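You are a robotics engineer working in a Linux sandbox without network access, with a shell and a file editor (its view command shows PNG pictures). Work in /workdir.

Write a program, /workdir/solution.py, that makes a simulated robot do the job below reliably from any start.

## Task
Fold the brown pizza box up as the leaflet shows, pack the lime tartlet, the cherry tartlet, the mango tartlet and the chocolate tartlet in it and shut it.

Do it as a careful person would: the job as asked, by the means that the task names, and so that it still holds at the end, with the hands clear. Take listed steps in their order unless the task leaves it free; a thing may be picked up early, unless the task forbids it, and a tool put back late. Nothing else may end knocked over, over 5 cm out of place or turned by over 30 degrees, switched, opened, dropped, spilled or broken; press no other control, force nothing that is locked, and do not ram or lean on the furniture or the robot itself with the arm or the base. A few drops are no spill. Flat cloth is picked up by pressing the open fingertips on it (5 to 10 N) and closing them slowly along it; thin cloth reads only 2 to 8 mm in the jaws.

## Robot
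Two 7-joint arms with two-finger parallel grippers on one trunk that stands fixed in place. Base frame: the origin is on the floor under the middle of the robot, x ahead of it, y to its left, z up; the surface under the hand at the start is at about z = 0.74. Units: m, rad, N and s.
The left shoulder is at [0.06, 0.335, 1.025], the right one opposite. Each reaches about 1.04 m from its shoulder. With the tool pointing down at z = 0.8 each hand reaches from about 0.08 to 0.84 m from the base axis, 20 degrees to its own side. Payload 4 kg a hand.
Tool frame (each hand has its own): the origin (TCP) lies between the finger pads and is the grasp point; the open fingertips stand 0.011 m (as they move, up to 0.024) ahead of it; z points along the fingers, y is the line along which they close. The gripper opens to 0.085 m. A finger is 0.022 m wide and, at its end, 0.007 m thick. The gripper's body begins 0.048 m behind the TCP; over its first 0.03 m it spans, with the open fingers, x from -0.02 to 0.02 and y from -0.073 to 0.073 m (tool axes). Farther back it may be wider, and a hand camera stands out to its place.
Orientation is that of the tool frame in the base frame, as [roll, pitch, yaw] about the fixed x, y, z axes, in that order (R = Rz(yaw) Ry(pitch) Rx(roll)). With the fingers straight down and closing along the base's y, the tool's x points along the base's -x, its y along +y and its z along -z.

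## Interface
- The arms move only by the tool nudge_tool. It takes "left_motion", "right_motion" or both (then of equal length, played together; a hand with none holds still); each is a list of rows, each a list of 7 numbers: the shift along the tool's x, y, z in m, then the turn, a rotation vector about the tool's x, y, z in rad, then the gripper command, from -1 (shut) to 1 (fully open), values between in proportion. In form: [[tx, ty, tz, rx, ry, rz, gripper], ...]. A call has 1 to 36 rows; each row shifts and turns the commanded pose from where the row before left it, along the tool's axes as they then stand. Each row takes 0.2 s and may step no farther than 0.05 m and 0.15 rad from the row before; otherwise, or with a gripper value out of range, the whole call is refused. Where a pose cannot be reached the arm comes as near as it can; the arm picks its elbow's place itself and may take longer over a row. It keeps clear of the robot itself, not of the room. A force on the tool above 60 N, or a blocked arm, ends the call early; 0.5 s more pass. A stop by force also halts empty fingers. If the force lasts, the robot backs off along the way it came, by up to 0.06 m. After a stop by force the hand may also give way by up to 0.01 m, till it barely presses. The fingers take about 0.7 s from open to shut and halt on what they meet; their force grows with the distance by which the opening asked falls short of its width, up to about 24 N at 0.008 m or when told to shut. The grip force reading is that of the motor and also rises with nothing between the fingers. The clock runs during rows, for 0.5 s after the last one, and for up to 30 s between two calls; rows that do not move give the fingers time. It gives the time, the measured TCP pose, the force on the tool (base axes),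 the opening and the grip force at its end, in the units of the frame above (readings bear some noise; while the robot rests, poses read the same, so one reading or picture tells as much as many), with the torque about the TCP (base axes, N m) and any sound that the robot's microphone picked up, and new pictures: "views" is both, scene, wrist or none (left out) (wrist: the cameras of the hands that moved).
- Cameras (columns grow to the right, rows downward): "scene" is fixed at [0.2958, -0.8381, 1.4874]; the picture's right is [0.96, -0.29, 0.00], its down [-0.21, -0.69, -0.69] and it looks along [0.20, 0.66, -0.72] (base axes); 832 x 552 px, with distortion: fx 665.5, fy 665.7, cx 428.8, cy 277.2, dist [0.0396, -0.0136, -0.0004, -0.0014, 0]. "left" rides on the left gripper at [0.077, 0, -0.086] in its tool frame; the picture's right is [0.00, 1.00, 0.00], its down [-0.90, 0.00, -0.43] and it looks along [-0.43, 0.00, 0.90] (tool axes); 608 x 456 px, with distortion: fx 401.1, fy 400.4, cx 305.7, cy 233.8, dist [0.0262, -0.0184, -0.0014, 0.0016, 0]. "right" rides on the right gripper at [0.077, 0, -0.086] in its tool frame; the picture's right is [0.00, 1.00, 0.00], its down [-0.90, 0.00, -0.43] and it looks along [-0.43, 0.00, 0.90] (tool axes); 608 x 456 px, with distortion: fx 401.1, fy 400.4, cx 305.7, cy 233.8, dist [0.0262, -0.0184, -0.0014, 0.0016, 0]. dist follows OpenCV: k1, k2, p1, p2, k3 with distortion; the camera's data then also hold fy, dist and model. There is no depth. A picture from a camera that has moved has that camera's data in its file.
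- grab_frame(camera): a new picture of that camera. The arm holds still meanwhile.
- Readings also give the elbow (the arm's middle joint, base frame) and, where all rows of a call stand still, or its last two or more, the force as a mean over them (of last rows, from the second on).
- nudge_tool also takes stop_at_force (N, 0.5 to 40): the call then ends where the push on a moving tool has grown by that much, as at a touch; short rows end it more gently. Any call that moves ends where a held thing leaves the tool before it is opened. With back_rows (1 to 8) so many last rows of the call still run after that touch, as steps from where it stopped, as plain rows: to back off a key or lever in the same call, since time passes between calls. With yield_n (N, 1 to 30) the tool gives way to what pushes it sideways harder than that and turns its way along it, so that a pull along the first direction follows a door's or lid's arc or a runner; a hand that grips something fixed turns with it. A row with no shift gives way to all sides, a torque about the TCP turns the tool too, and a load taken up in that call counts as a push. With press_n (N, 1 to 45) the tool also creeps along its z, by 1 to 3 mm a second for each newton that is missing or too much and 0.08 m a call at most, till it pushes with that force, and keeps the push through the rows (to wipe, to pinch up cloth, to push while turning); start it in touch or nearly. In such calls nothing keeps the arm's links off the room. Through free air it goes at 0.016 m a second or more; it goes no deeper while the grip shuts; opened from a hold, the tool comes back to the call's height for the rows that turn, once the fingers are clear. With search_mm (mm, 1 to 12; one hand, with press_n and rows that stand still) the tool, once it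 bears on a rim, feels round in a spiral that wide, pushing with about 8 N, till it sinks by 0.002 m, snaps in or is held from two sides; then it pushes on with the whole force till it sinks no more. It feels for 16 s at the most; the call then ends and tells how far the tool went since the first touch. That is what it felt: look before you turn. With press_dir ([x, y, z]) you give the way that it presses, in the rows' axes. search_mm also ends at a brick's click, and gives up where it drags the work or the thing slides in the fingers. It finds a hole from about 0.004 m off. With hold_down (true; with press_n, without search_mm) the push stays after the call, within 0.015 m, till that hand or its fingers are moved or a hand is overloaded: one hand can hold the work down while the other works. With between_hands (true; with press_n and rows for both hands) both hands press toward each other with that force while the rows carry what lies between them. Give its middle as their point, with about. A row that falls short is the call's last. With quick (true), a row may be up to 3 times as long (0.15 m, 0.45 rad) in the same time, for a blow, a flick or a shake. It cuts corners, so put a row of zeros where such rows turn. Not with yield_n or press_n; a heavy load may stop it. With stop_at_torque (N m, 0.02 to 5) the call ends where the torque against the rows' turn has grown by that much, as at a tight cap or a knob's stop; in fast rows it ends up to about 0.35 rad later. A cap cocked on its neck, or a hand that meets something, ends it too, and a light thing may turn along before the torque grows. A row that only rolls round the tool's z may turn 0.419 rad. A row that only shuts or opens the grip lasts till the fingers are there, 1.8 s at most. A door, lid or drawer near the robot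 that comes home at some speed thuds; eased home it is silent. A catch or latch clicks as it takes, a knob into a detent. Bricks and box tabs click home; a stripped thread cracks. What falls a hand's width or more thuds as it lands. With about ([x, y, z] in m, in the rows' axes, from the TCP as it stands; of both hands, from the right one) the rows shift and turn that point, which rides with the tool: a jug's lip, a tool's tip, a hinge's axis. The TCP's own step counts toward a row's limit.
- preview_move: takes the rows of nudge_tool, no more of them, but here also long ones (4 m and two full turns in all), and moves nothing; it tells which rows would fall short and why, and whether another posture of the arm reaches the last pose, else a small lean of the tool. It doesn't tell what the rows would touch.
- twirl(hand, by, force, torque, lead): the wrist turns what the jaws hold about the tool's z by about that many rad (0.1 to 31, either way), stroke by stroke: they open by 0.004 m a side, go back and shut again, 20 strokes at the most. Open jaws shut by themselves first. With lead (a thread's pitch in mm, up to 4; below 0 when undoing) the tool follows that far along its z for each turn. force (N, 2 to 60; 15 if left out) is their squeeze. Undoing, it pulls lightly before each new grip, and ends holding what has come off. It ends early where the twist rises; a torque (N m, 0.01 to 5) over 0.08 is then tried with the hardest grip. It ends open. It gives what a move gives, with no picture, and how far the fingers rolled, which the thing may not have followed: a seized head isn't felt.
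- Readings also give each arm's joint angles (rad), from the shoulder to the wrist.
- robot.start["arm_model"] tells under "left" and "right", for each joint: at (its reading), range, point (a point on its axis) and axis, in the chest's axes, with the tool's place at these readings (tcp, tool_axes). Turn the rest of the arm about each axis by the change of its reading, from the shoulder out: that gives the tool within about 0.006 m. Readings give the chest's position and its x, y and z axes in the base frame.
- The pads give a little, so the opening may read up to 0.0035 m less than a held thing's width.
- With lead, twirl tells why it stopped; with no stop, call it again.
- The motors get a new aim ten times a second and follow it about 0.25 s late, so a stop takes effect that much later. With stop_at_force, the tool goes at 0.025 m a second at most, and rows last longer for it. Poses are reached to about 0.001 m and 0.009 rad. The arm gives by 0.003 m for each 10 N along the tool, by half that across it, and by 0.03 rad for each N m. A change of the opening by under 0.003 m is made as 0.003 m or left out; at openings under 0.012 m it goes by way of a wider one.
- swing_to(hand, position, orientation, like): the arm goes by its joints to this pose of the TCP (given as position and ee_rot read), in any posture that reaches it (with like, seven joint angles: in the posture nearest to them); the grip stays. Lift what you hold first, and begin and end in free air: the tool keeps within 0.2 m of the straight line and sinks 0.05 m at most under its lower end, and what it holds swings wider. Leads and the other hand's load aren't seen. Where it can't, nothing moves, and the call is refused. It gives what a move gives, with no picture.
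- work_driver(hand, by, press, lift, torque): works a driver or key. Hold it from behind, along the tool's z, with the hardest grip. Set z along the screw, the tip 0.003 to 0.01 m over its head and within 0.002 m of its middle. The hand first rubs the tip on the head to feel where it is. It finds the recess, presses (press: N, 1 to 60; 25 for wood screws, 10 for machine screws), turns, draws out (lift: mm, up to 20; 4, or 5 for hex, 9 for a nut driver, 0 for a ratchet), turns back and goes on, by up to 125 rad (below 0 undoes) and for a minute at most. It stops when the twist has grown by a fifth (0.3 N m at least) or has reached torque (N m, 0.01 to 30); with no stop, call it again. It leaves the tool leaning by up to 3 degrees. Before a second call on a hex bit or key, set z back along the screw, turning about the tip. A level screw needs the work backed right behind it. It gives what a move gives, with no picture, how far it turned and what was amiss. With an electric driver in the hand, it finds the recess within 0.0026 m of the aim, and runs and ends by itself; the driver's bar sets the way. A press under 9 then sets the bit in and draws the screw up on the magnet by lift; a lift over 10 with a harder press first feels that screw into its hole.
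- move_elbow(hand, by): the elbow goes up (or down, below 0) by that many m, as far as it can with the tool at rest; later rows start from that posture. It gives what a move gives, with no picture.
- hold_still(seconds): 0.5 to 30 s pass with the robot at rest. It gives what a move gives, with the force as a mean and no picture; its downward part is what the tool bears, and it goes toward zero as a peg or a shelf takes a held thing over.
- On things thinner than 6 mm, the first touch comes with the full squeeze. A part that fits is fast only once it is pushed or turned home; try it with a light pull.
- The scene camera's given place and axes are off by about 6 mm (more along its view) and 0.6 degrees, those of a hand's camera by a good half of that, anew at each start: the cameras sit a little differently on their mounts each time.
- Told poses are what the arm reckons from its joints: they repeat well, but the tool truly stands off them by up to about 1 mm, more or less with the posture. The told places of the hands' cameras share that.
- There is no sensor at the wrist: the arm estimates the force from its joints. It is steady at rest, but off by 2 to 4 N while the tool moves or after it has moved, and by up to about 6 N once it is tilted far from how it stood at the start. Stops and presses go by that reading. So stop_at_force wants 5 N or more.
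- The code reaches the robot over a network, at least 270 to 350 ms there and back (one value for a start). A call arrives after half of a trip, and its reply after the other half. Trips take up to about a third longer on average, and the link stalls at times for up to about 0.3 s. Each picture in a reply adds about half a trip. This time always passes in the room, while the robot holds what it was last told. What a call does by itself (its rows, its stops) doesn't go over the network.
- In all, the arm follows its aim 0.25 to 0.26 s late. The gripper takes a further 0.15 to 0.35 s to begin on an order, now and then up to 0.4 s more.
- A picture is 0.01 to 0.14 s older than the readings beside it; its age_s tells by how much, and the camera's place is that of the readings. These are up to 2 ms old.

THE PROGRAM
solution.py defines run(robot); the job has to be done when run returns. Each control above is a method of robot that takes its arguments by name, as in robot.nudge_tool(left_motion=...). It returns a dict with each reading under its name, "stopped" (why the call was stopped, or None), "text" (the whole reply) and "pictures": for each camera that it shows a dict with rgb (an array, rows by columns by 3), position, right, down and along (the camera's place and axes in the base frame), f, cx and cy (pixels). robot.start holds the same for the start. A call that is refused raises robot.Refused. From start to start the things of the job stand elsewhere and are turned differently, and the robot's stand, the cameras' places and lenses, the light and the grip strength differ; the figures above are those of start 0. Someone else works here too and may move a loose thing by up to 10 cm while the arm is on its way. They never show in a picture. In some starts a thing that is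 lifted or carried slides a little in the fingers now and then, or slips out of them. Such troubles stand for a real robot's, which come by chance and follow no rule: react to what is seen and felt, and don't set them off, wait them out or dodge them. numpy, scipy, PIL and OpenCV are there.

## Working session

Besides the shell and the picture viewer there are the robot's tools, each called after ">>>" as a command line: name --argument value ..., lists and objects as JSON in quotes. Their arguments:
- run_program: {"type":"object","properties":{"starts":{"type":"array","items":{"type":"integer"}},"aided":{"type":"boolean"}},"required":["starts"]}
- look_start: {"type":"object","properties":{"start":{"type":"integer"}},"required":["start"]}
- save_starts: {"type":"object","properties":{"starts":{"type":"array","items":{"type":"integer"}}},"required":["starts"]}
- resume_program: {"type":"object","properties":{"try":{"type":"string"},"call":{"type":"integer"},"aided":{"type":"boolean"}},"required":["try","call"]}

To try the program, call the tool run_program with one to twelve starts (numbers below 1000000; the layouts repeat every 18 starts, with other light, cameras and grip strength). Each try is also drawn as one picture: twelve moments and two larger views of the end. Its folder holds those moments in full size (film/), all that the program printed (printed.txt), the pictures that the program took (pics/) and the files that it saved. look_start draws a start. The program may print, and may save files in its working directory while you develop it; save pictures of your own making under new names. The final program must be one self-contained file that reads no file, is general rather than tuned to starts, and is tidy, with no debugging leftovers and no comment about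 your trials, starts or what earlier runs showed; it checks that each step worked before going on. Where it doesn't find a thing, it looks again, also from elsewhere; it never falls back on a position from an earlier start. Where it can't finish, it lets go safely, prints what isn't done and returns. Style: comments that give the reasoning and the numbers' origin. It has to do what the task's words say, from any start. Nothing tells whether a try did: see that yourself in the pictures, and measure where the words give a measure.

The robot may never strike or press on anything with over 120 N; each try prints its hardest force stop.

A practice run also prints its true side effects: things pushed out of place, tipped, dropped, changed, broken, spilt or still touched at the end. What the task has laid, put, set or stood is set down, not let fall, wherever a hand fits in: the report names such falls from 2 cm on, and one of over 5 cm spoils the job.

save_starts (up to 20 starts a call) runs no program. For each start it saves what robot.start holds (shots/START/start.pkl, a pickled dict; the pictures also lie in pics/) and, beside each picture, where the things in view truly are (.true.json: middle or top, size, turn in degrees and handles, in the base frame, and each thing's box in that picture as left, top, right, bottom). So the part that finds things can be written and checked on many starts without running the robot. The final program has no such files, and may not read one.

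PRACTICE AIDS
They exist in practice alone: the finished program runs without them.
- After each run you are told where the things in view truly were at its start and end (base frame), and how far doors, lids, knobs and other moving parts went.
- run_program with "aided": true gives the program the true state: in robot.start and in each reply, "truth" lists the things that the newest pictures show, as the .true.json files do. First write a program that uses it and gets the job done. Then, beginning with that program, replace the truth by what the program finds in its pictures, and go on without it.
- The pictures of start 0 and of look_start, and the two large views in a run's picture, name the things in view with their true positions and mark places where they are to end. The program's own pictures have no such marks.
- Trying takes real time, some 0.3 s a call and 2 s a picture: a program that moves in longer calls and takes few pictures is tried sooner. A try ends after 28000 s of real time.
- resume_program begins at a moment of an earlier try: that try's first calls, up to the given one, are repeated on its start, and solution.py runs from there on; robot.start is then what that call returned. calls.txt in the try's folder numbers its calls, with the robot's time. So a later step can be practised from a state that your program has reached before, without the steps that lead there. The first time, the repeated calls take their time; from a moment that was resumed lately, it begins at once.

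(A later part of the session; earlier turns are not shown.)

```bash
cd /workdir && ls && ls src dev && wc -l src/*.py && cat src/mk.sh && cat src/p6.py
```

```text
__pycache__
dev
pics
runs
shots
solution.py
src
src_bak10
src_bak11
src_bak12
src_bak13
src_bak14
src_bak6
src_bak7
src_bak8
src_bak9
start0
dev:
arms.py
b.sh
cal.py
cam.py
e1.py
e10.py
e11.py
e12.py
e13.py
e14.py
e15.py
e16.py
e17.py
e18.py
e19.py
e2.py
e20.py
e21.py
e22.py
e23.py
e24.py
e25.py
e26.py
e27.py
e28.py
e29.py
e3.py
e30.py
e31.py
e4.py
e5.py
e6.py
e7.py
e8.py
e9.py
f1.py
f2.py
final_090.py
fitc.py
fitc2.py
g0.py
g1.py
g2.py
g3.py
g4.py
g5.py
g6.py
g7.py
g8.py
g9.py
grips.py
kin.py
lab.py
lay.py
lib0.py
lib1.py
mont.py
o.png
pk.sh
r1.py
s1.py
t10.py
t11.py
t12.py
t13.py
t14.py
t15.py
t16.py
t17.py
t3.py
t4.py
t5.py
t6.py
t7.py
t8.py
t9.py
tips.py
tp.py
tt.py
v.py
x1.py

src:
mk.sh
p0.py
p1.py
p2.py
p3.py
p4.py
p5.py
p6.py
t1.py
t2.py
tail.py
   13 src/p0.py
   74 src/p1.py
  184 src/p2.py
  254 src/p3.py
  129 src/p4.py
  126 src/p5.py
  854 src/p6.py
   16 src/t1.py
   22 src/t2.py
   91 src/tail.py
 1763 total
#!/bin/bash
# mk.sh final | mk.sh dev ["extra python"] | mk.sh res "TRY:STEP ..." ["extra python"]
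cd /workdir; cat src/p0.py src/p[1-6].py > solution.py 2>/dev/null
[ "$1" = final ] && exit
cat src/tail.py >> solution.py
if [ "$1" = res ]; then python3 - $2 <<'P'
import sys,base64,pickle
out={}
for a in sys.argv[1:]:
    t,s=a.split(':'); b=open(f'runs/{t}/state{s}.pkl','rb').read(); c=pickle.loads(b)[1]
    tm={int(l.split()[0]):float(l.split()[1]) for l in open(f'runs/{t}/calls.txt') if l.split()[0].isdigit()}[c]
    out[tm]=base64.b64encode(b); print(t,'step',s,'call',c,'time',tm)
open('solution.py','a').write('RESUME='+repr(out)+'\n')
P
echo "$3" >> solution.py; else echo "$2" >> solution.py; fi
python3 -m pyflakes solution.py 2>/dev/null | head; python3 -m py_compile solution.py

# --------------------------------------------------------------------------- the job

# Where a finger comes down beside the blank to take hold of an edge (box frame).
BITE_SPOTS = vec((-153, 0, 0), (153, 0, 0), (-141, 243, 0), (141, 243, 0), (0, -209, 0), (0, 376, 0))
# Where the tartlets go: room for the fingers all round, and for the wings and the flap along the walls.
SLOTS = [vec(36, 40, CARD), vec(-36, 40, CARD), vec(36, -34, CARD), vec(-36, -34, CARD)]
# The rims are 52 to 53 mm across. Jaws that take one with under 7 N can bounce, with blows of over 20 N. That crushes
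# the soft kinds, cherry and mango, so these get a steady 10 to 15 N, which dents them by 1 or 2 mm. The firm kinds
# get 5 to 7 N: the harder the squeeze, the farther a tartlet is flung if it slips out.
GRIPS = {'lime': 49, 'cherry': 44.8, 'mango': 44.8, 'chocolate': 50.3}
LEANS = (-50, 40)       # away from the camera's side and toward it; thus far all of the hand stays above the tartlets
SAG = 15                # a held tartlet can slide this far down before its rim leaves the fingertips
# Places of the fingertips (x, y to the hand's own side, z) from which the cameras look outward for tartlets.
LOOKOUTS = [(600, 330, 350), (600, 150, 330), (440, 420, 330), (440, 150, 330)]

# How the creases stand when a step has worked, and when it has broken off and the card has sprung back.
LOCKED = {'front': 89.5, 'top': 85, 'inner': 94,
          **dict.fromkeys(['near side', 'far side', 'near front ear', 'far front ear'], 89)}
FRONT_STATES = [{}, *[{'front': 45, 'top': 18 + inner / 2.5, 'inner': inner} for inner in (5, 23, 42, 60)]]
ROCKED_STATES = [{'floor': 35, 'back': 0}, {'floor': 0, 'back': 35}, {'floor': 0, 'back': 0}]
RAISED_STATES = [{'floor': 0, 'back': 43, 'lid': 15}, {'floor': 0, 'back': 37, 'lid': 0}]
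SHUT_STATES = [{'back': 89, 'lid': 91,
                **dict.fromkeys(['flap', 'near wing', 'far wing', 'near back ear', 'far back ear'], 89)},
               {'back': 51, 'lid': 55, 'flap': 66}, {'back': 43, 'lid': 15, 'flap': 66}]
TIPPED = 31             # by the panels' areas, the flat lid outweighs a tray that stands up this far
SHUT = 169              # from this slope on the flap is behind the wall; a lid that doesn't hold springs back to 105


class Job:
    """The steps of the job. Each one starts from a fresh look and ends with one that checks it."""

    def __init__(self, robot):
        self.arms = Arms(robot)
        self.mounts = {hand: np.zeros(6) for hand in HANDS}
        self.box = self.table = None
        self.front = self.rear = None       # the hands on the front wall's side and on the lid's side
        self.tartlets = {}                  # where each was last seen or set down, in the room
        self.sighted = set()                # those that have been seen since they were last asked for
        self.fallen = set()                 # those that slipped out and have to be set down properly
        self.lost = None                    # one that slipped out and has not been seen standing since
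        self.bias = np.zeros(3)             # from where the box is seen to where it is felt
        self.extra = dict.fromkeys(PANELS, 0)       # how much farther a crease has to be folded on another try

    # ------------------------------------------------------------------ seeing

    def shoot(self, paths):
        """Moves, comes to rest and takes a picture with each hand that moved."""
        self.arms.travel(paths, views='wrist')
        pictures = [Picture(self.arms.reply['pictures'][hand], self.mounts[hand], self.arms.gap[hand] < 5)
                    for hand in paths]
        for found in map(find_tartlets, pictures):
            self.tartlets.update(found)
            self.sighted.update(found)
        return pictures

    def headroom(self):
        return max(self.box.height() + 40, 110)

    def rise(self, hand):
        """A waypoint straight above the hand that clears the box."""
        tip, along = self.arms.tip(hand), self.arms.measured(hand)[1][:, 2] @ self.arms.frame.axes
        return Way(self.arms.nearest(hand, vec(*tip[:2], max(tip[2], self.headroom())), along))

    def shoot_box(self, higher=0):
        """One camera above the tray and one above the lid, each looking toward its end of the box.

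        When either stands up, the front hand stays outside and tilts to look in, which shows the whole floor.
        """
        self.arms.frame = upright = Frame(hand=self.box.frame.hand)
        standing = self.headroom() > 150
        views = (((-130, 240, 0.55), (207, 320, 0)) if standing else ((-62, 230, 0), (262, 230, 0)))
        paths = {}
        for hand, camera, (y, z, tilt) in zip((self.front, self.rear), (Y, -Y), views):
            tip, along = upright.from_room(self.box.frame.to_room((0, y, z + higher))), -Z + tilt * Y
            paths[hand] = [self.rise(hand), Way(self.arms.nearest(hand, tip, along), along, camera, 0)]
        return self.shoot(paths)

    def look(self, creases=(), guesses=({},)):
        """Finds the box anew and measures the named creases.

        Each guess holds angles that a step may have left; the one that suits the pictures best is taken.
        """
        folds = [{**self.box.folds, **guess} for guess in guesses]
        frame = self.box.frame
        # A good fit finds 0.8 of the outline and a wrong one 0.4; glare and things beside the box lie between.
        for higher, enough in ((0, 0.7), (50, 0.6), (0, 0.5)):
            boxes = [Box(frame, guess) for guess in folds]
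            self.box = max(boxes, key=Box.height)
            pictures = self.shoot_box(higher)
            box = best_fit(pictures, boxes, creases)
            # A shut lid lies within the tray's outline, where no edge tells its angle more finely.
            box, share = refine(pictures, box, creases if box.slope() < SHUT else ())
            # A box that has moved far is looked at again from right above its new place.
            if share > enough and np.linalg.norm(box.frame.origin - frame.origin) < 30:
                self.box, self.arms.frame = box, box.frame.shifted(self.bias)
                return
            frame = box.frame
        raise Trouble('the box does not look as it should')

    def lookouts(self):
        """Pictures of the table from one place after another, and last of the box."""
        self.arms.frame = ROOM
        for x, y, z in LOOKOUTS:
            yield self.shoot({hand: [self.rise(hand), Way(vec(x, side * y, z), -Z, -side * Y, 0)]
                              for hand, side in zip(HANDS, (1, -1))})
        yield self.shoot_box()

    def look_out(self, names):
        """Looks around until the named tartlets have been seen."""
        self.sighted -= set(names)
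        pictures = []
        for pair in self.lookouts():
            pictures += pair
            if self.sighted.issuperset(names):
                return pictures
        raise Trouble('not in sight: the %s tartlet' % min(set(names) - self.sighted))

    def survey(self):
        """Finds the blank, the tartlets, the table's edge and the leaflet, and calibrates the hand cameras."""
        self.arms.frame, paths = ROOM, {}
        for hand, side in zip(HANDS, (1, -1)):
            paths[hand] = [Way(vec(420, side * 230, 350), -Z, -X, 0)]
            if np.abs(np.subtract(self.arms.reply[hand + '_joint angles'], POSTURE)).max() > 2:
                self.arms.swing(hand, paths[hand][0].tip)
        first = self.shoot(paths)
        self.box = search_blank(first)
        self.front, self.rear = HANDS[::-1] if self.box.frame.hand > 0 else HANDS
        # Between the two views each hand makes a quarter turn, which tells its camera's offset from the box's.
        second = self.shoot_box()
        for mount in self.mounts.values():
            mount[:] = 0
        self.box, share = refine(first + second, refine(first + second, self.box)[0], calibrate=True)
        if share < 0.6:
            raise Trouble('the blank was not found')
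        around = self.look_out([name for name in FILLINGS if name not in self.tartlets])
        self.table = Table(second + around, self.box, self.tartlets)

    # ------------------------------------------------------------------ handling a tartlet

    def others(self, name):
        return np.array([place for other, place in self.tartlets.items() if other != name])

    def grasp_for(self, name, hand, lean, camera=None):
        """The fingers' direction and the camera's side for taking a tartlet where it stands (room frame).

        The hand leans by `lean` toward the camera's side, or as its reach demands. Unless it is given, that side
        is the robot's, or one that leaves the fingers more room.
        """
        place, walls = self.tartlets[name], rim(self.box)[0][0]
        walls = walls[(walls[:, 2] > 6) & (walls[:, 2] < 120), :2]

        def room(camera):
            fingers = place + np.outer([-41, 41], np.cross(Z, camera))
            return min(20, KDTree(self.others(name)).query(fingers)[0].min() - 27,
                       np.linalg.norm(fingers[:, None, :2] - walls, axis=2).min(initial=20))

        if camera is None:
            camera = max((inward(hand, yaw) for yaw in (0, 30, -30, 60, 90)), key=room)
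        leans = sorted([lean, *range(-15, 36, 5)], key=lambda angle: abs(angle - lean))
        return min((leaning(camera, angle) for angle in leans), key=lambda along: sum(
            np.linalg.norm(self.arms.overreach(hand, place + height * Z, along)) for height in (5, 65))), camera

    @staticmethod
    def grip_offset(along):
        """From a tartlet's foot to the fingertips that hold it by the rim, 4 mm clear of the ground."""
        return RIM * Z + along * (RIM - 4 - 11 * np.hypot(*along[:2])) / -along[2]

    def hover(self, name, hand, grasp):
        """Takes the other hand out of the way; returns the waypoints to 60 mm above the grip on a tartlet."""
        arms, other = self.arms, HANDS[hand == 'left']
        tip = self.tartlets[name] + self.grip_offset(grasp[0])
        ways = [Way(tip + 60 * Z, *grasp, 85)]
        if np.linalg.norm(arms.tip(hand) - ways[0].tip) > 40:
            arms.travel({other: [self.rise(other), Way(vec(430, 430 if other == 'left' else -430, 260), -Z, -X)]})
            ways = [self.rise(hand), Way(arms.nearest(hand, tip + self.headroom() * Z, grasp[0]), *grasp, 85)] + ways
        return ways

    def pick(self, name, hand, lean=0):
        """Takes a standing tartlet; returns the grasp."""
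        self.arms.frame = ROOM
        for _ in range(4):
            place, grasp = self.tartlets[name], self.grasp_for(name, hand, lean)
            # It may have been moved while the hand was on its way, so the last look is from right above it.
            seen = find_tartlets(self.shoot({hand: self.hover(name, hand, grasp)})[0]).get(name)
            if seen is None:
                self.arms.move({hand: [self.rise(hand)]})
                self.look_out([name])
                raise Trouble('the %s tartlet was not where it had been' % name)
            if np.linalg.norm(seen - place) < 15:
                break
        self.take(name, hand, seen + self.grip_offset(grasp[0]), grasp[0])
        return grasp

    def take(self, name, hand, tip, along):
        """Comes down around a tartlet and shuts the jaws on its rim."""
        arms, gap = self.arms, GRIPS[name]
        arms.move({hand: [Way(tip + 48 * Z, gap=70, rows=3)]})
        advance = along * (tip_ahead(gap) - tip_ahead(70))      # of the fingertips as they shut
        arms.move({hand: [Way(tip + self.ground(tip) * Z - advance), Way(rows=2)]}, stop_at_force=8)
        for _ in range(4):
            if not arms.jaws(hand, gap) or self.gripping(hand, 19):     # they have bounced
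                arms.jaws(hand, 70)
            elif self.gripping(hand, 3):
                return
            else:
                gap = GRIPS[name] - 3       # for a tartlet that has a dent
        self.let_go(name, hand)
        raise Trouble('the %s tartlet is not in the fingers' % name)

    def gripping(self, hand, force=1.5):
        """Whether something of a tartlet's width is held; empty jaws at rest read under 1 N."""
        return 41 < self.arms.opening(hand) < 56 and self.arms.reply[hand + '_grip_force'] >= force

    def ground(self, place):
        """The height of what lies under a place: card or the table."""
        x, y, _ = self.box.frame.from_room(place)
        flat = self.box.folds['back'] < 10
        return CARD if abs(x) < 91 and -97 < y < (323 if flat else 97) else 0

    def carry(self, name, hand, grasp, route):
        """Carries the held tartlet's foot along a route of (room place, grasp) and sets it down."""
        arms = self.arms
        route = [(vec(*self.tartlets[name][:2], route[0][0][2]), grasp)] + route
        ways = [Way(place + self.grip_offset(along), along, camera, rows=2) for place, (along, camera) in route]
        try:
            try:
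                arms.move({hand: ways[:-1]}, step=25)
            except Trouble:
                # One that has only slid in the fingers is set down and taken anew, but not on top of a wall.
                if not self.gripping(hand) or arms.tip(hand)[2] < ways[-2].tip[2] - 10:
< truncated lines 373-742 >
...ront'] > 80:
            self.box.folds.update(LOCKED)
            return
        self.raise_front()
        roll((0, -38), over_front(100, 33, wall=88), over_front(110, 33), over_front(120, 34), over_front(130, 35))
        # The holder bears down harder as the tabs scrape over the floor, which takes up to 27 N.
        roll((5, -46), over_front(140, 36), over_front(148, 37), over_front(155, 38))
        roll((12, -50), over_front(160, 38, push=(-14, -1)), over_front(165, 38, push=(-22, 0), rows=3))
        roll((18, -50), over_front(170, 38, push=(-27, 1), rows=3), over_front(175, 38, push=(-30, 2), rows=3),
             over_front(180, 38, push=(-30, 0), rows=4))
        # Now the inner wall lies against the ears, which tells where the box is more exactly than the cameras.
        wall = arms.tip(hand)[1] - 11
        if wall < -100 or arms.force(hand)[1] > -12:
            raise Trouble('the front wall has slipped from under the finger')
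        felt = arms.frame.to_room((0, wall + 89.8, 0))
        # Turned to a flat side, the fingers widen above the wall and press its top, which drives the tabs home.
        roll((7, -40), at_foot(wall, 0, 12, (-14, 2), 4),
             *[at_foot(wall, turn, 12, (-14, 0)) for turn in range(15, 91, 15)])
        roll((6, -36), at_foot(wall, 90, 6, (-13, -12), 4), at_foot(wall, 90, 5, (-13, -36), 8), Way(rows=2))
        roll((0, -30), at_foot(wall + 1, 90, 8, rows=5), at_foot(wall + 15, 90, 12), at_foot(wall + 25, 90, 70))
        self.leave()
        if arms.clicks < 2:
            raise Trouble("the front wall's tabs did not click home")
        self.box.folds.update(LOCKED)
        self.look((), FRONT_STATES)
        if self.box.folds['front'] < 80:
            raise Trouble('the front wall has sprung open again')
        self.bias = np.clip(self.box.frame.from_room(felt)[1], -4, 4) * Y
        arms.frame = self.box.frame.shifted(self.bias)

    def fold_back(self):
        """Folds the back wall's crease by swinging the tray up, which leaves the lid flat on the table.

        The tray springs back to 37 degrees, and the box stays lying on its lid. Should it come near to rocking
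        back before the lid's edges are folded, this is done again.
        """
        arms, start, rest = self.arms, self.box.folds['floor'] + self.box.folds['back'], 38
        if self.box.folds['floor'] >= TIPPED:
            return
        self.make_room([self.box.frame], 0)
        hold, outside = holding((0, 120), 0.6 * Y, -30 * Z), on_tray(start, off=25)
        self.approach({self.rear: hold[0] + hold[1], self.front: [Way(outside.tip + 70 * Z, outside.along, -X, 0)]})
        arms.move({self.front: [outside, on_tray(start, off=4), on_tray(start, 9, rows=4)]
                   + [on_tray(angle, 9) for angle in np.linspace(start, 90, 28)]})
        arms.wait(15)       # the walls stop this crease at square, so it gets all the set that time can give
        arms.move({self.front: [on_tray(angle, np.interp(angle, [rest, 70], [3, 9])) for angle in range(88, rest, -2)]
                   + [on_tray(rest, off=5, rows=3), on_tray(rest, off=40)]})
        self.box.folds.update(floor=rest, back=0)
        self.leave()
        self.look(['floor'], ROCKED_STATES)
        if self.box.folds['floor'] < TIPPED:
            raise Trouble('the back wall is not folded')

    # ------------------------------------------------------------------ the lid

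    def fold_wing(self, across):
        self.fold_back()
        # Wings that lean in a little find their own way inside the walls as the lid comes down.
        self.crease_across(SIDES[across] + ' wing', across, 243, 87, 35.5, top=156, least=89)

    def fold_flap(self):
        self.fold_back()
        # Left short of square, the flap later presses against the front wall, and that keeps the lid shut.
        self.crease('flap', Fold((0, 322.7), Y, 35, -Y, 6), self.rear, self.front,
                    holding((0, 175), -0.4 * Y, vec(0, 8, -36)), top=112, least=56)

    def set_upright(self):
        """Rocks the box back onto its floor. It is held by its flap, so that the tray doesn't fall."""
        arms, hand = self.arms, self.rear
        tilt, flap, x = self.box.folds['floor'], self.box.folds['flap'], self.box.frame.pose[0]
        if tilt < 10:
            return
        # A box that was folded at the table's edge is moved in meanwhile, as the tartlets have to pass it there.
        # That is 49 mm at most, which keeps it within the room that was made for the flat blank.
        shift = max(0, self.table.edge + 150 - x)
        toward_robot = max(0, x + shift - 530) / WRIST * X

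        def by_flap(slope, radius=14, gap=0):
            radial = lid_axes(slope + flap)[0]
            return Way(lid_point(slope, 0, 182.9) + radius * radial + shift * slope / tilt * X,
                       toward_robot - radial, -X, gap)

        arms.travel({hand: [by_flap(0, 100, 26), by_flap(0, 45, 26)]})
        try:
            arms.move({hand: [by_flap(0, 14, 26), Way(gap=0, rows=6)]})
            arms.move({hand: [by_flap(slope) for slope in np.linspace(0, tilt + 2, 22)]})
        finally:
            with suppress(Trouble):
                arms.move({hand: [Way(gap=26, rows=5)]})
        arms.move({hand: [by_flap(tilt + 2, 55, 26)]})
        self.box.frame = self.box.frame.shifted(shift * X)
        self.look(['back', 'lid'], ROCKED_STATES)
        if self.box.folds['floor'] > 10:
            raise Trouble('the box does not stand on its floor')

    def raise_lid(self):
        """Starts the lid's crease while the floor is free to be held, so that the lid stays at about 60 degrees.

        From there a finger can shut it without lifting the box.
        """
        arms, hand, holder, back = self.arms, self.rear, self.front, self.box.folds['back']

        def course(lid, force):
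            """The back wall's crease is soft by now, so the lid's only folds once that wall has come to its stop."""
            return [on_lid(min(slope - lid, 90), max(slope - 90, lid), 160, np.interp(slope, [40, 125], [60, 20]),
                           force) for slope in np.linspace(back + lid, 125, 22)]

        # The holder stands well inside, or the tray would tip over its front edge, and leans away from the lid.
        hold, start = holding((0, -35), -0.58 * Y, -25 * Z, Y), on_lid(back - 8, 0, 160, 60, 0)
        self.approach({holder: hold[0] + hold[1], hand: [Way(start.tip + vec(0, 90, 90), start.along, -X, 0)]})
        arms.move({hand: [Way(start.tip + 70 * Y), start] + course(0, None)}, step=20)
        arms.wait(6)
        arms.move({hand: course(12, 0)[::-1] + [Way(start.tip + vec(0, 70, 30)), Way(start.tip + vec(0, 100, 140))]},
                  step=20)
        arms.move({holder: [Way(arms.tip(holder) + 3 * Z, rows=2), Way(arms.tip(holder) + 100 * Z)]})
        self.look(['back', 'lid'], RAISED_STATES)
        if self.box.slope() < 50:
            raise Trouble('the lid is not up')

    def shut(self):
        """One hand brings the lid over; the other backs the box, and is then a shoehorn for the flap."""
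        arms, hand, other = self.arms, self.rear, self.front
        if self.box.slope() >= SHUT:
            return
        start = on_lid(44, 16, 45, 57, 0)
        # The tartlets fill the floor, so the box isn't held down but backed by its front wall.
        self.approach({other: [at_front(-112, 90, 45), at_front(-112, 36, 45), at_front(-97.9, 36, 45, Y, 4)],
                       hand: [Way(vec(0, 360, 260), -Z - 0.5 * Y, -X, 0),
                              Way(start.tip + vec(0, 170, 90), start.along)]})
        arms.move({hand: [Way(start.tip + vec(0, 100, 40)), start]
                   + [on_lid(back, np.interp(back, [50, 90], [19, 30]), 45, np.interp(back, [50, 90], [57, 20]))
                      for back in range(50, 91, 5)]}, step=20)
        # Sliding forward on the lid keeps the back wall upright and gains the leverage for the flap.
        arms.move({hand: [on_lid(90, lid, np.interp(lid, [39, 69], [45, 80]), np.interp(lid, [39, 69], [20, 40]),
                                 drag=0.3) for lid in (*range(33, 70, 3), 71)]})
        # The flap's edge now hangs 25 mm above the wall and 12 mm outside it. The peg folds it in and stands on the
        # wall with its side 4 mm inside, so that the edge can only slide down into the box.
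        arms.move({other: [at_front(-104, 38, 45, rows=2), at_front(-114, 56, 8), at_front(-85, 48, 8, 4 * Y, 10),
                           at_front(-85, 46, 8, vec(0, 4, -8), 4)]})
        down = [on_lid(90, lid, 80, 40, force, 0.2, 2) for lid, force in zip(range(73, 86, 3), (6, 9, 10, 10, 8))]
        arms.move({hand: down + [Way(rows=2)]})
        if arms.tip(hand)[2] > down[-1].tip[2] + 5:
            raise Trouble('the flap does not go in')
        # The shoehorn draws out, and presses the lid home near its front edge.
        arms.move({other: [at_front(-88, 50, 8, rows=3), at_front(-96, 62, 15), at_front(-90, 90, 25),
                           at_front(-55, 90, 25), at_front(-55, 72, 25), at_front(-55, 54, 25, -2 * Z, 8),
                           Way(rows=2)]})
        arms.move({hand: [Way(arms.tip(hand) + vec(0, 20, 30), rows=4), Way(vec(0, 180, 130))]})
        arms.wait(4)        # for the creases to set
        arms.move({other: [at_front(-55, 62, 25, rows=5), at_front(-70, 130, 25)]})
        arms.wait(3)        # for a lid that doesn't hold to show it
        self.look(['lid'], SHUT_STATES)
        if self.box.slope() < SHUT:
            raise Trouble('the lid does not stay shut')

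    # ------------------------------------------------------------------ packing

    def packed(self, name):
        """Whether a tartlet has been set on the box's floor, clear of the wings and the flap."""
        return name not in self.fallen and np.abs(self.box.frame.from_room(self.tartlets[name]) - 2 * Y)[:2].max() < 49

    def pack_one(self, name):
        """Takes a tartlet to a free slot: low beside the box, and then just high enough over a wall."""
        behind = self.box.frame.from_room(self.tartlets[name])[1] > 100
        hand = self.rear if behind else self.front
        # Beside the lid the hand has to lean by 15 degrees to keep its body clear of it.
        grasp = self.pick(name, hand, 15 if behind else 0)
        beside = (leaning(grasp[1], 15), grasp[1]) if behind else grasp
        self.fallen.discard(name)
        frame = self.box.frame
        x, y, _ = start = frame.from_room(self.tartlets[name])
        others = frame.from_room(self.others(name))
        inside = max(abs(x), abs(y)) < 90

        def merit(slot):
            """Room comes first. Then the slot on the tartlet's own side, so that it passes over no other."""
            room = min(66, *(np.linalg.norm(slot - place) for place in others))
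            return room - (np.linalg.norm(slot - start) / 50 if inside else (slot[1] > 0) != behind)

        slot = max(SLOTS, key=merit)
        # From behind the lid the way leads round its near side, from elsewhere over the front wall.
        if inside:
            route = [start]
        elif behind:
            route = [vec(x, max(y, 300), 0), vec(-128, 300, 0)] if x > -112 else [start]
            route.append(vec(-128, slot[1], 0))
        else:
            route = [vec(x, min(y, -143), 0), vec(slot[0], -143, 0)]
        route, slot = [frame.to_room(place) for place in route], frame.to_room(slot)
        low = self.carry_height(name, [self.tartlets[name]] + route) * Z
        high = (SAG + (36 if inside else 50)) * Z       # the tartlets are 30 mm high and the walls 45
        self.carry(name, hand, grasp, [(route[0] + low, grasp), *[(place + low, beside) for place in route[1:]],
                                       *[(route[-1] + high, beside)] * 2,
                                       (slot * vec(1, 1, 0) + high, grasp), (slot, grasp)])

    def pack(self):
        for name in FILLINGS:
            if not self.packed(name):
                self.pack_one(name)
                self.sighted.clear()
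                self.look(['back', 'lid'])      # the open lid sinks a little as time goes by
        if len(self.sighted) < len(FILLINGS):
            self.look_out(set(FILLINGS) - self.sighted)
        if not all(map(self.packed, FILLINGS)):
            raise Trouble('a tartlet is not in the box')

    # ------------------------------------------------------------------ the whole

    def steps(self):
        """Each step's name, its work, and what to measure after a failed try (as `look` takes it)."""
        return [('find the things', self.survey, ()),
                ('slide the blank into reach', self.place_blank, ()),
                ('fold the near side', lambda: self.fold_side(-1), (['near side'],)),
                ('fold the far side', lambda: self.fold_side(1), (['far side'],)),
                ('fold the front ears', lambda: self.fold_ears(-1), (['near front ear', 'far front ear'],)),
                ('fold the back ears', lambda: self.fold_ears(1), (['near back ear', 'far back ear'],)),
                ('lock the front wall', self.fold_front, (['front'], FRONT_STATES)),
                ('fold the back wall', self.fold_back, (['floor', 'back'], ROCKED_STATES)),
                ('fold the near wing', lambda: self.fold_wing(-1), (['floor', 'near wing'], ROCKED_STATES)),
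                ('fold the far wing', lambda: self.fold_wing(1), (['floor', 'far wing'], ROCKED_STATES)),
                ('fold the flap', self.fold_flap, (['floor', 'flap'], ROCKED_STATES)),
                ('set the box on its floor', self.set_upright, (['floor', 'back'], ROCKED_STATES)),
                ('raise the lid', self.raise_lid, (['back', 'lid'], RAISED_STATES)),
                ('pack the tartlets', self.pack, (['back', 'lid'],)),
                ('shut the lid', self.shut, (['lid'], SHUT_STATES))]

    def attempt(self, work, review, tries):
        """Does a step; after a failure the hands draw back, the box is looked at, and the step begins again."""
        for count in range(tries):
            try:
                if count:
                    self.arms.withdraw(130)
                    if self.table:
                        self.look(*review)
                    if self.lost:
                        self.recover(self.lost)
                work()
                return True
            except Trouble as trouble:
                print('  trouble:', trouble)
        return False


def run(robot):
    job = Job(robot)
    steps = job.steps()
    for index, (_, work, review) in enumerate(steps):
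        # Any of the four tartlets may be moved or slip, so packing gets more tries.
        if not job.attempt(work, review, 8 if work == job.pack else 4):
            with suppress(Trouble):
                job.arms.withdraw(150)
            print('Not done: ' + '; '.join(step[0] for step in steps[index:]) + '.')
            return
    print('Done: the box is folded, packed and shut.')
```

```bash
cd /workdir && cat src/p4.py && cat dev/r1.py && cat src/tail.py
```

```text
# --------------------------------------------------------------------------- the table and the tartlets

CELL = 2.0              # mm, of the maps seen from above
GRID = np.stack(np.meshgrid(np.arange(200, 960, CELL), np.arange(-660, 660, CELL), [0.0], indexing='ij'), -1)[:, :, 0]
RIM = 19.0              # height of a tartlet's rim; it is 54 mm across there and 30 mm high in all
FILLINGS = ('lime', 'cherry', 'mango', 'chocolate')


def ring(inner, outer):
    """A filter that gives the mean over a ring (mm)."""
    reach = np.arange(-int(outer / CELL), int(outer / CELL) + 1) * CELL
    radius = np.hypot(*np.meshgrid(reach, reach))
    mask = (radius >= inner) & (radius <= outer)
    return (mask / mask.sum()).astype(np.float32)


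def mean_over(layer, inner, outer):
    return cv2.filter2D(layer.astype(np.float32), -1, ring(inner, outer), borderType=cv2.BORDER_CONSTANT)


def filling_of(rgb, distance):
    """Names a filling by its colour, in shares of the cream's brightness; `distance` is from the middle."""
    rgb = rgb / np.percentile(rgb[distance < 12, 0], 80)
    red, green, blue = np.median(rgb[(distance > 13) & (distance < 19)], 0)
    if green - blue < 0.23:     # 0.05 for the dark fillings, 0.43 for the light ones
        return 'cherry' if 2 * red - green > 1 else 'chocolate'     # 1.4 and 0.5
    # A bright picture turns both light ones the same yellow, but the lime's leaf stays green.
    red, green, blue = rgb[distance < 19].T
    return 'lime' if np.percentile(green - np.maximum(red, blue), 98) > 0.07 else 'mango'


def find_tartlets(picture):
    """The tartlets that a picture shows whole, by filling: a white star, 20 mm across, in a disc of warm colours."""
    pixels = picture.project(GRID + RIM * Z)
    rgb, warm = picture.at(picture.rgb, pixels), np.clip(picture.at(picture.warmth, pixels) / 0.2 - 0.4, 0, 1)
    seen = picture.at(picture.clear, pixels) > 0.99
    # Seen at a slant the cream, which stands above the rim, would seem to lie farther from the camera.
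    pixels = picture.project(GRID + (RIM + 4) * Z)
    cream = ((picture.at(picture.warmth, pixels) < 0.25)
             & (picture.at(picture.rgb.min(2), pixels) > 1.25 * mean_over(rgb.min(2), 13, 20)))
    # A clear star scores 0.9 and the leaflet's drawings up to 0.6. A slant blurs a star down to 0.5; then the
    # disc's outline has to show too, which it does on the table though not on card.
    star = mean_over(cream, 0, 9) - 2 * mean_over(cream, 13, 20)
    disc = mean_over(warm, 21, 26) - mean_over(warm, 29, 34)
    likely = (star > 0.72) | ((cv2.dilate(star, np.ones((5, 5))) > 0.4) & (disc > 0.38))
    likely &= (mean_over(warm > 0.35, 13, 24) > 0.85) & (mean_over(seen, 0, 27) > 0.97)
    score = likely * np.maximum(star, 2 * disc)
    found = {}
    while score.max() > 0:
        distance = np.linalg.norm(GRID - GRID.reshape(-1, 3)[score.argmax()], axis=2)
        found.setdefault(filling_of(rgb, distance), GRID[(distance < 7) & (score > 0.85 * score.max())].mean(0))
        score[distance < 40] = 0
    return found


# A tartlet's outline (radius, height above the rim) over its foot, flutes, crust, filling and cream.
PROFILE = vec((0, -RIM), (20, -RIM), (25.5, -4), (27, 0), (11, 0), (0, 11))


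def rim_height(axis):
    """How high the rim's middle is when a tartlet rests with its axis, from foot to cream, that way."""
    return np.max(PROFILE @ (np.hypot(*axis[:2]), -axis[2]))


def evidence(picture, box):
    """For each part of a tartlet's outline, whether a pixel speaks for it (1) or against it (-1)."""
    card, warm = cv2.dilate(picture.silhouette(box.corners()), np.ones((7, 7), np.uint8)), picture.warmth > 0.21
    pale, food = np.where(warm | picture.table, -1, 1), np.where(warm, 1 - card.astype(int), -1)
    # The flutes mirror what they stand on, so its colour says little against them.
    return [layer * picture.clear for layer in (pale, np.maximum(pale, -0.2), food, food, pale)]


def find_stray(pictures, box, where):
    """The likeliest place, within a mask on the map, of a thing of a tartlet's size that is not table or card."""
    odd, views = 0, 0.5
    for picture in pictures:
        pixels = picture.project(GRID + 15 * Z)
        odd += picture.at(np.max(evidence(picture, box), 0) > 0, pixels)
        views += picture.at(picture.clear, pixels)
    score = where * (mean_over(odd / views, 0, 20) - mean_over(odd / views, 36, 46))
    return GRID.reshape(-1, 3)[score.argmax()], score.max()


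def fit_tartlet(pictures, box, near):
    """How a tartlet lies near a place: what lies under its rim's middle, and its axis."""
    turns = np.array([turned(Z, angle) for angle in range(0, 360, 15)])
    parts = []      # points on each part, and their normals, as long as the areas that they stand for
    for start, end in zip(PROFILE, PROFILE[1:]):
        radius, height = np.linspace(start, end, 7)[1::2].T
        outward = np.outer(radius, (end[1] - start[1], 0, start[0] - end[0])) * 2 * np.pi / 3 / len(turns)
        parts.append([np.vstack(values @ turns) for values in (np.outer(radius, X) + np.outer(height, Z), outward)])
    places = near + np.array([(x, y, 0) for x in range(-18, 19, 3) for y in range(-18, 19, 3)])
    pictures = [picture for picture in pictures if picture.at(picture.clear, picture.project(places[None])).any()]
    layers, fits = [evidence(picture, box) for picture in pictures], []
    # It can rest on its foot, on its flutes, on its rim and cream, and on its cream alone.
    for pose in [np.eye(3), turned(Y, 180), *(turns @ turned(Y, 68)), *(turns[::2] @ turned(Y, 159))]:
        middles, score = places + rim_height(pose[:, 2]) * Z, 0
        for picture, values in zip(pictures, layers):
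            for (points, normals), layer in zip(parts, values):
                areas = normals @ pose.T @ unit(picture.position - near)
                score += picture.at(layer, picture.project(middles[:, None] + points @ pose.T)) @ np.maximum(areas, 0)
        fits.append((score.max(), places[score.argmax()], pose[:, 2]))
    return fits


class Table:
    """What the pictures show of the table top around the box."""

    def __init__(self, pictures, box, tartlets):
        top, other = np.zeros((2, *GRID.shape[:2]), bool)
        for picture in pictures:
            pixels = picture.project(GRID)
            hidden = cv2.dilate(picture.silhouette(box.corners()), np.ones((9, 9), np.uint8)) > 0
            top |= picture.at(picture.table, pixels) > 0.5
            other |= picture.at(picture.clear & ~hidden, pixels) > 0.99
        # The means bridge the dark joints between the boards.
        top = mean_over(top, 0, 10) > 0.5
        other = mean_over(other & ~top, 0, 6) > 0.9
        for place in tartlets.values():
            distance = np.linalg.norm(GRID - place, axis=2)
            top, other = top | (distance < 45), other & (distance > 55)
        self.top, x = top, GRID[:, 0, 0]
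        # The near edge runs along y, where "other" gives way to table; the leaflet stands beyond the box.
        ahead = np.abs(GRID[0, :, 1]) < 300
        turn = np.cumsum((other[:, ahead].sum(1) - top[:, ahead].sum(1)) * (x < 560))
        self.edge = x[np.flatnonzero(turn == turn.max())[-1]] + CELL / 2
        self.leaflet = GRID[other & (GRID[..., 0] > self.edge + 150)]

def tip_over(job,name,h,over,first,last,z):
    "practice: lets a tartlet fall from a turned hand"
    a=job.arms; along,cam=job.pick(name,h,first); off=job.grip_offset(along); p=job.tartlets[name]
    k=inward(h,70)
    a.move({h:[Way(p+off+z*Z),Way(over+z*Z,leaning(k,0),k),Way(over+z*Z,leaning(k,last),k)]})
    a.jaws(h,75); a.move({h:[Way(over+(z+80)*Z),Way(over+(z+130)*Z,-Z,-X)]}); job.tartlets[name]=over; job.lost=name; job.fallen.add(name)
def dump(job,tag):
    d={k:v for k,v in job.__dict__.items() if k!='arms'}; d['box']=(job.box.frame.pose,job.box.frame.hand,job.box.folds); d['table']=(job.table.edge,job.table.leaflet[::7].astype(np.int16),np.packbits(job.table.top))
    pickle.dump((0,CALLS[0],d,None),open(f'state{tag}.pkl','wb'))
def EXP(job,first):
    job.survey(); job.attempt(job.place_blank,(),4)
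    for name,(f,l) in (('lime',(30,-95)),('cherry',(10,-65))):
        h='left' if job.tartlets[name][1]>0 else 'right'; s=1 if h=='left' else -1
        job.arms.frame=ROOM
        try:
            over=job.free_spot(name,h,lambda q:(q[:,1]*s>400)&(q[:,0]<600)&(q[:,0]>job.table.edge+90))
            tip_over(job,name,h,over,f,l,85); dump(job,name); print('DROPPED',name,over)
            for i in range(2):
                try: job.recover(name); print('STANDS',name); break
                except Trouble as t: print('trouble',t); job.arms.withdraw(130)
        except Trouble as t: print('setup trouble',t); job.arms.withdraw(130)
    return False

# ======== DEV TAIL ========
import pickle,base64,builtins,sys
np.set_printoptions(precision=1,suppress=True,linewidth=200)
RESUME=None; STOP=None
LOG=open('log.txt','w'); CALLS=[0]; TR={}
def log(*a):
    builtins.print(f'[{CALLS[0]}]',*a,file=LOG,flush=True)
def print(*a): log(*a); builtins.print(f'[{CALLS[0]}]',*a)
def truth(res):
    t=res.get('truth') or []
    if isinstance(t,dict): t=t.get('things',t)
    return {x['name'].replace('brown pizza box','').strip() or 'box':x for x in t}
class Spy:
    def __init__(s,r): s.r=r; s.start=r.start; s.Refused=r.Refused; s.job=None
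    def __getattr__(s,n):
        def call(**k):
            CALLS[0]+=1; res=getattr(s.r,n)(**k)
            if res.get('pictures') and res.get('truth'): TR.clear(); TR.update(truth(res))
            if n=='grab_frame': return res
            a=s.job.arms; old=a.reply; a.reply=res; f=sys._getframe(3); f=f.f_back if f.f_code.co_name=="move" else f; f=f.f_back if f.f_code.co_name in("travel","roll") else f; nm=f.f_code.co_name+'<'+f.f_back.f_code.co_name
            o=' '.join(f"{h[0]}{a.tip(h)} F{a.force(h)}"+(f" g{a.opening(h):.1f}/{res[h+'_grip_force']}" if a.opening(h)>1 else '') for h in HANDS); a.reply=old
            x=[l[:260] for l in res['text'].splitlines() if any(w in l for w in('out of reach','heard','itself','stopped'))]
            log(f"{res['time_s']:.0f}s {nm}:{f.f_lineno}",o,*x)
            return res
        return call
def tname(n,hand):
    n={'front':'front wall','top':'wall top','inner':'inner wall','back':'back wall','flap':'lid flap'}.get(n,n).replace(' wing',' lid wing')
    return n.replace('near','left' if hand>0 else 'right').replace('far','right' if hand>0 else 'left')
def report(job,names):
    b=job.box; o=f'box{b.frame.pose}'
    if 'box' in TR: o+=f" err{b.frame.pose[:2]-in_mm(TR['box']['centre'])[:2]} yaw{(TR['box']['yaw']+90)%180-90}"
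    for n in names: o+=f" {n}={b.folds[n]:.1f}/{TR.get(tname(n,b.frame.hand),{}).get('now')}"
    return o
_refine=refine
def refine(p,b,names=(),calibrate=False):
    r=_refine(p,b,names,calibrate); log(f'  refine {r[1]:.2f}',r[0].frame.pose,{n:round(r[0].folds[n],1) for n in names}); return r
_look=Job.look
def look(self,creases=(),*g):
    try: _look(self,creases,*g)
    finally: log('  LOOK',report(self,creases),f'bias{self.bias[1]:.1f} |',' '.join(f"{''.join(w[0] for w in n.split())}={v['now']}" for n,v in sorted(TR.items()) if abs(v.get('now',0))>2))
Job.look=look
def peek(job,tag,cam='scene'):
    res=job.arms.robot.grab_frame(camera=cam) if cam else None
    log('  PEEK',tag,' '.join(f"{''.join(w[0] for w in n.split())}={v['now']}" for n,v in sorted(TR.items()) if abs(v.get('now',0))>2), in_mm(TR['box']['centre'])[:2]-job.box.frame.pose[:2] if 'box' in TR else '')
def summary(fits):
    o=''
    for lab,g in (('up',fits[:1]),('flat',fits[1:2]),('side',fits[2:26]),('tilt',fits[26:])):
        s,p,a=max(g,key=lambda f:f[0]); o+=f' {lab} {s:.0f} {p[:2].round()} h{np.degrees(np.arctan2(a[1],a[0])):.0f} |'
    return o
EXP=None
def run(robot):
    spy=Spy(robot)
    if RESUME:
        first,CALLS[0],d,ad=pickle.loads(base64.b64decode(RESUME[min(RESUME,key=lambda t:abs(t-robot.start['time_s']))])); spy.start=dict(robot.start,arm_model=ad['model'])
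        job=Job(spy); job.arms.__dict__.update(ad); d=dict(d); box=d.pop('box'); tab=d.pop('table'); job.__dict__.update(d)
        job.box=Box(Frame(*box[0],box[1]),box[2]); job.arms.frame=job.box.frame; job.table=Table.__new__(Table); job.table.edge,job.table.leaflet=tab[0],tab[1].astype(float); job.table.top=np.unpackbits(tab[2])[:GRID[...,0].size].reshape(GRID.shape[:2])>0
    else: job=Job(spy); first=0
    spy.job=job; steps=job.steps()
    if EXP and not EXP(job,first): return
    for i,(name,work,creases) in list(enumerate(steps))[first:STOP]:
        if job.table:
            d={k:v for k,v in job.__dict__.items() if k!='arms'}; d['box']=(job.box.frame.pose,job.box.frame.hand,job.box.folds); d['table']=(job.table.edge,job.table.leaflet[::7].astype(np.int16),np.packbits(job.table.top))
            pickle.dump((i,CALLS[0],d,{k:v for k,v in job.arms.__dict__.items() if k not in('robot','reply','frame')}),open(f'state{i}.pkl','wb'))
        log('STEP',i,name)
        ok=job.attempt(work,creases,TRIES if work!=job.pack else 2*TRIES)
        if job.box: log('END',i,f"{job.arms.reply['time_s']:.0f}s",report(job,creases[0] if creases else []))
        if work==job.pack and ok: print('packed',*[f'{n}{job.box.frame.from_room(p)[:2]}' for n,p in job.tartlets.items()])
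        if i==0 and ok: log('TABLE',job.table.edge,job.tartlets,job.mounts)
        if not ok: print('FAILED',i,name); break
    else: print('finished')
TRIES=4
def trace(*fns):
    _move=Arms.move
    def move(self,paths,step=30,**o):
        f=sys._getframe(1); n=max(map(len,paths.values()))
        if f.f_code.co_name not in fns or o: return _move(self,paths,step,**o)
        if len(paths)>1: _move(self,paths,step); peek(self.robot.job,f'L{f.f_lineno}'); return
        (h,w),=paths.items(); k=2 if n<14 else 3
        if n>16: k=9
        for i in range(0,n,k): _move(self,{h:w[i:i+k]},step); peek(self.robot.job,f'L{f.f_lineno}.{i}')
    Arms.move=move
def fine(*fns):
    "one waypoint of the first hand at a time, with a peek after each"
    _move=Arms.move
    def move(self,paths,step=30,**o):
        f=sys._getframe(1)
        if f.f_code.co_name not in fns or o: return _move(self,paths,step,**o)
        h=list(paths)[0]; w=paths[h]; k=1 if len(w)<8 else 3 if len(w)<10 else 8
        for i in range(0,len(w),k): _move(self,{**({g:p for g,p in paths.items()} if i==0 else {}),h:w[i:i+k]},step); peek(self.robot.job,f'L{f.f_back.f_lineno}.{i}','scene')
    Arms.move=move
```

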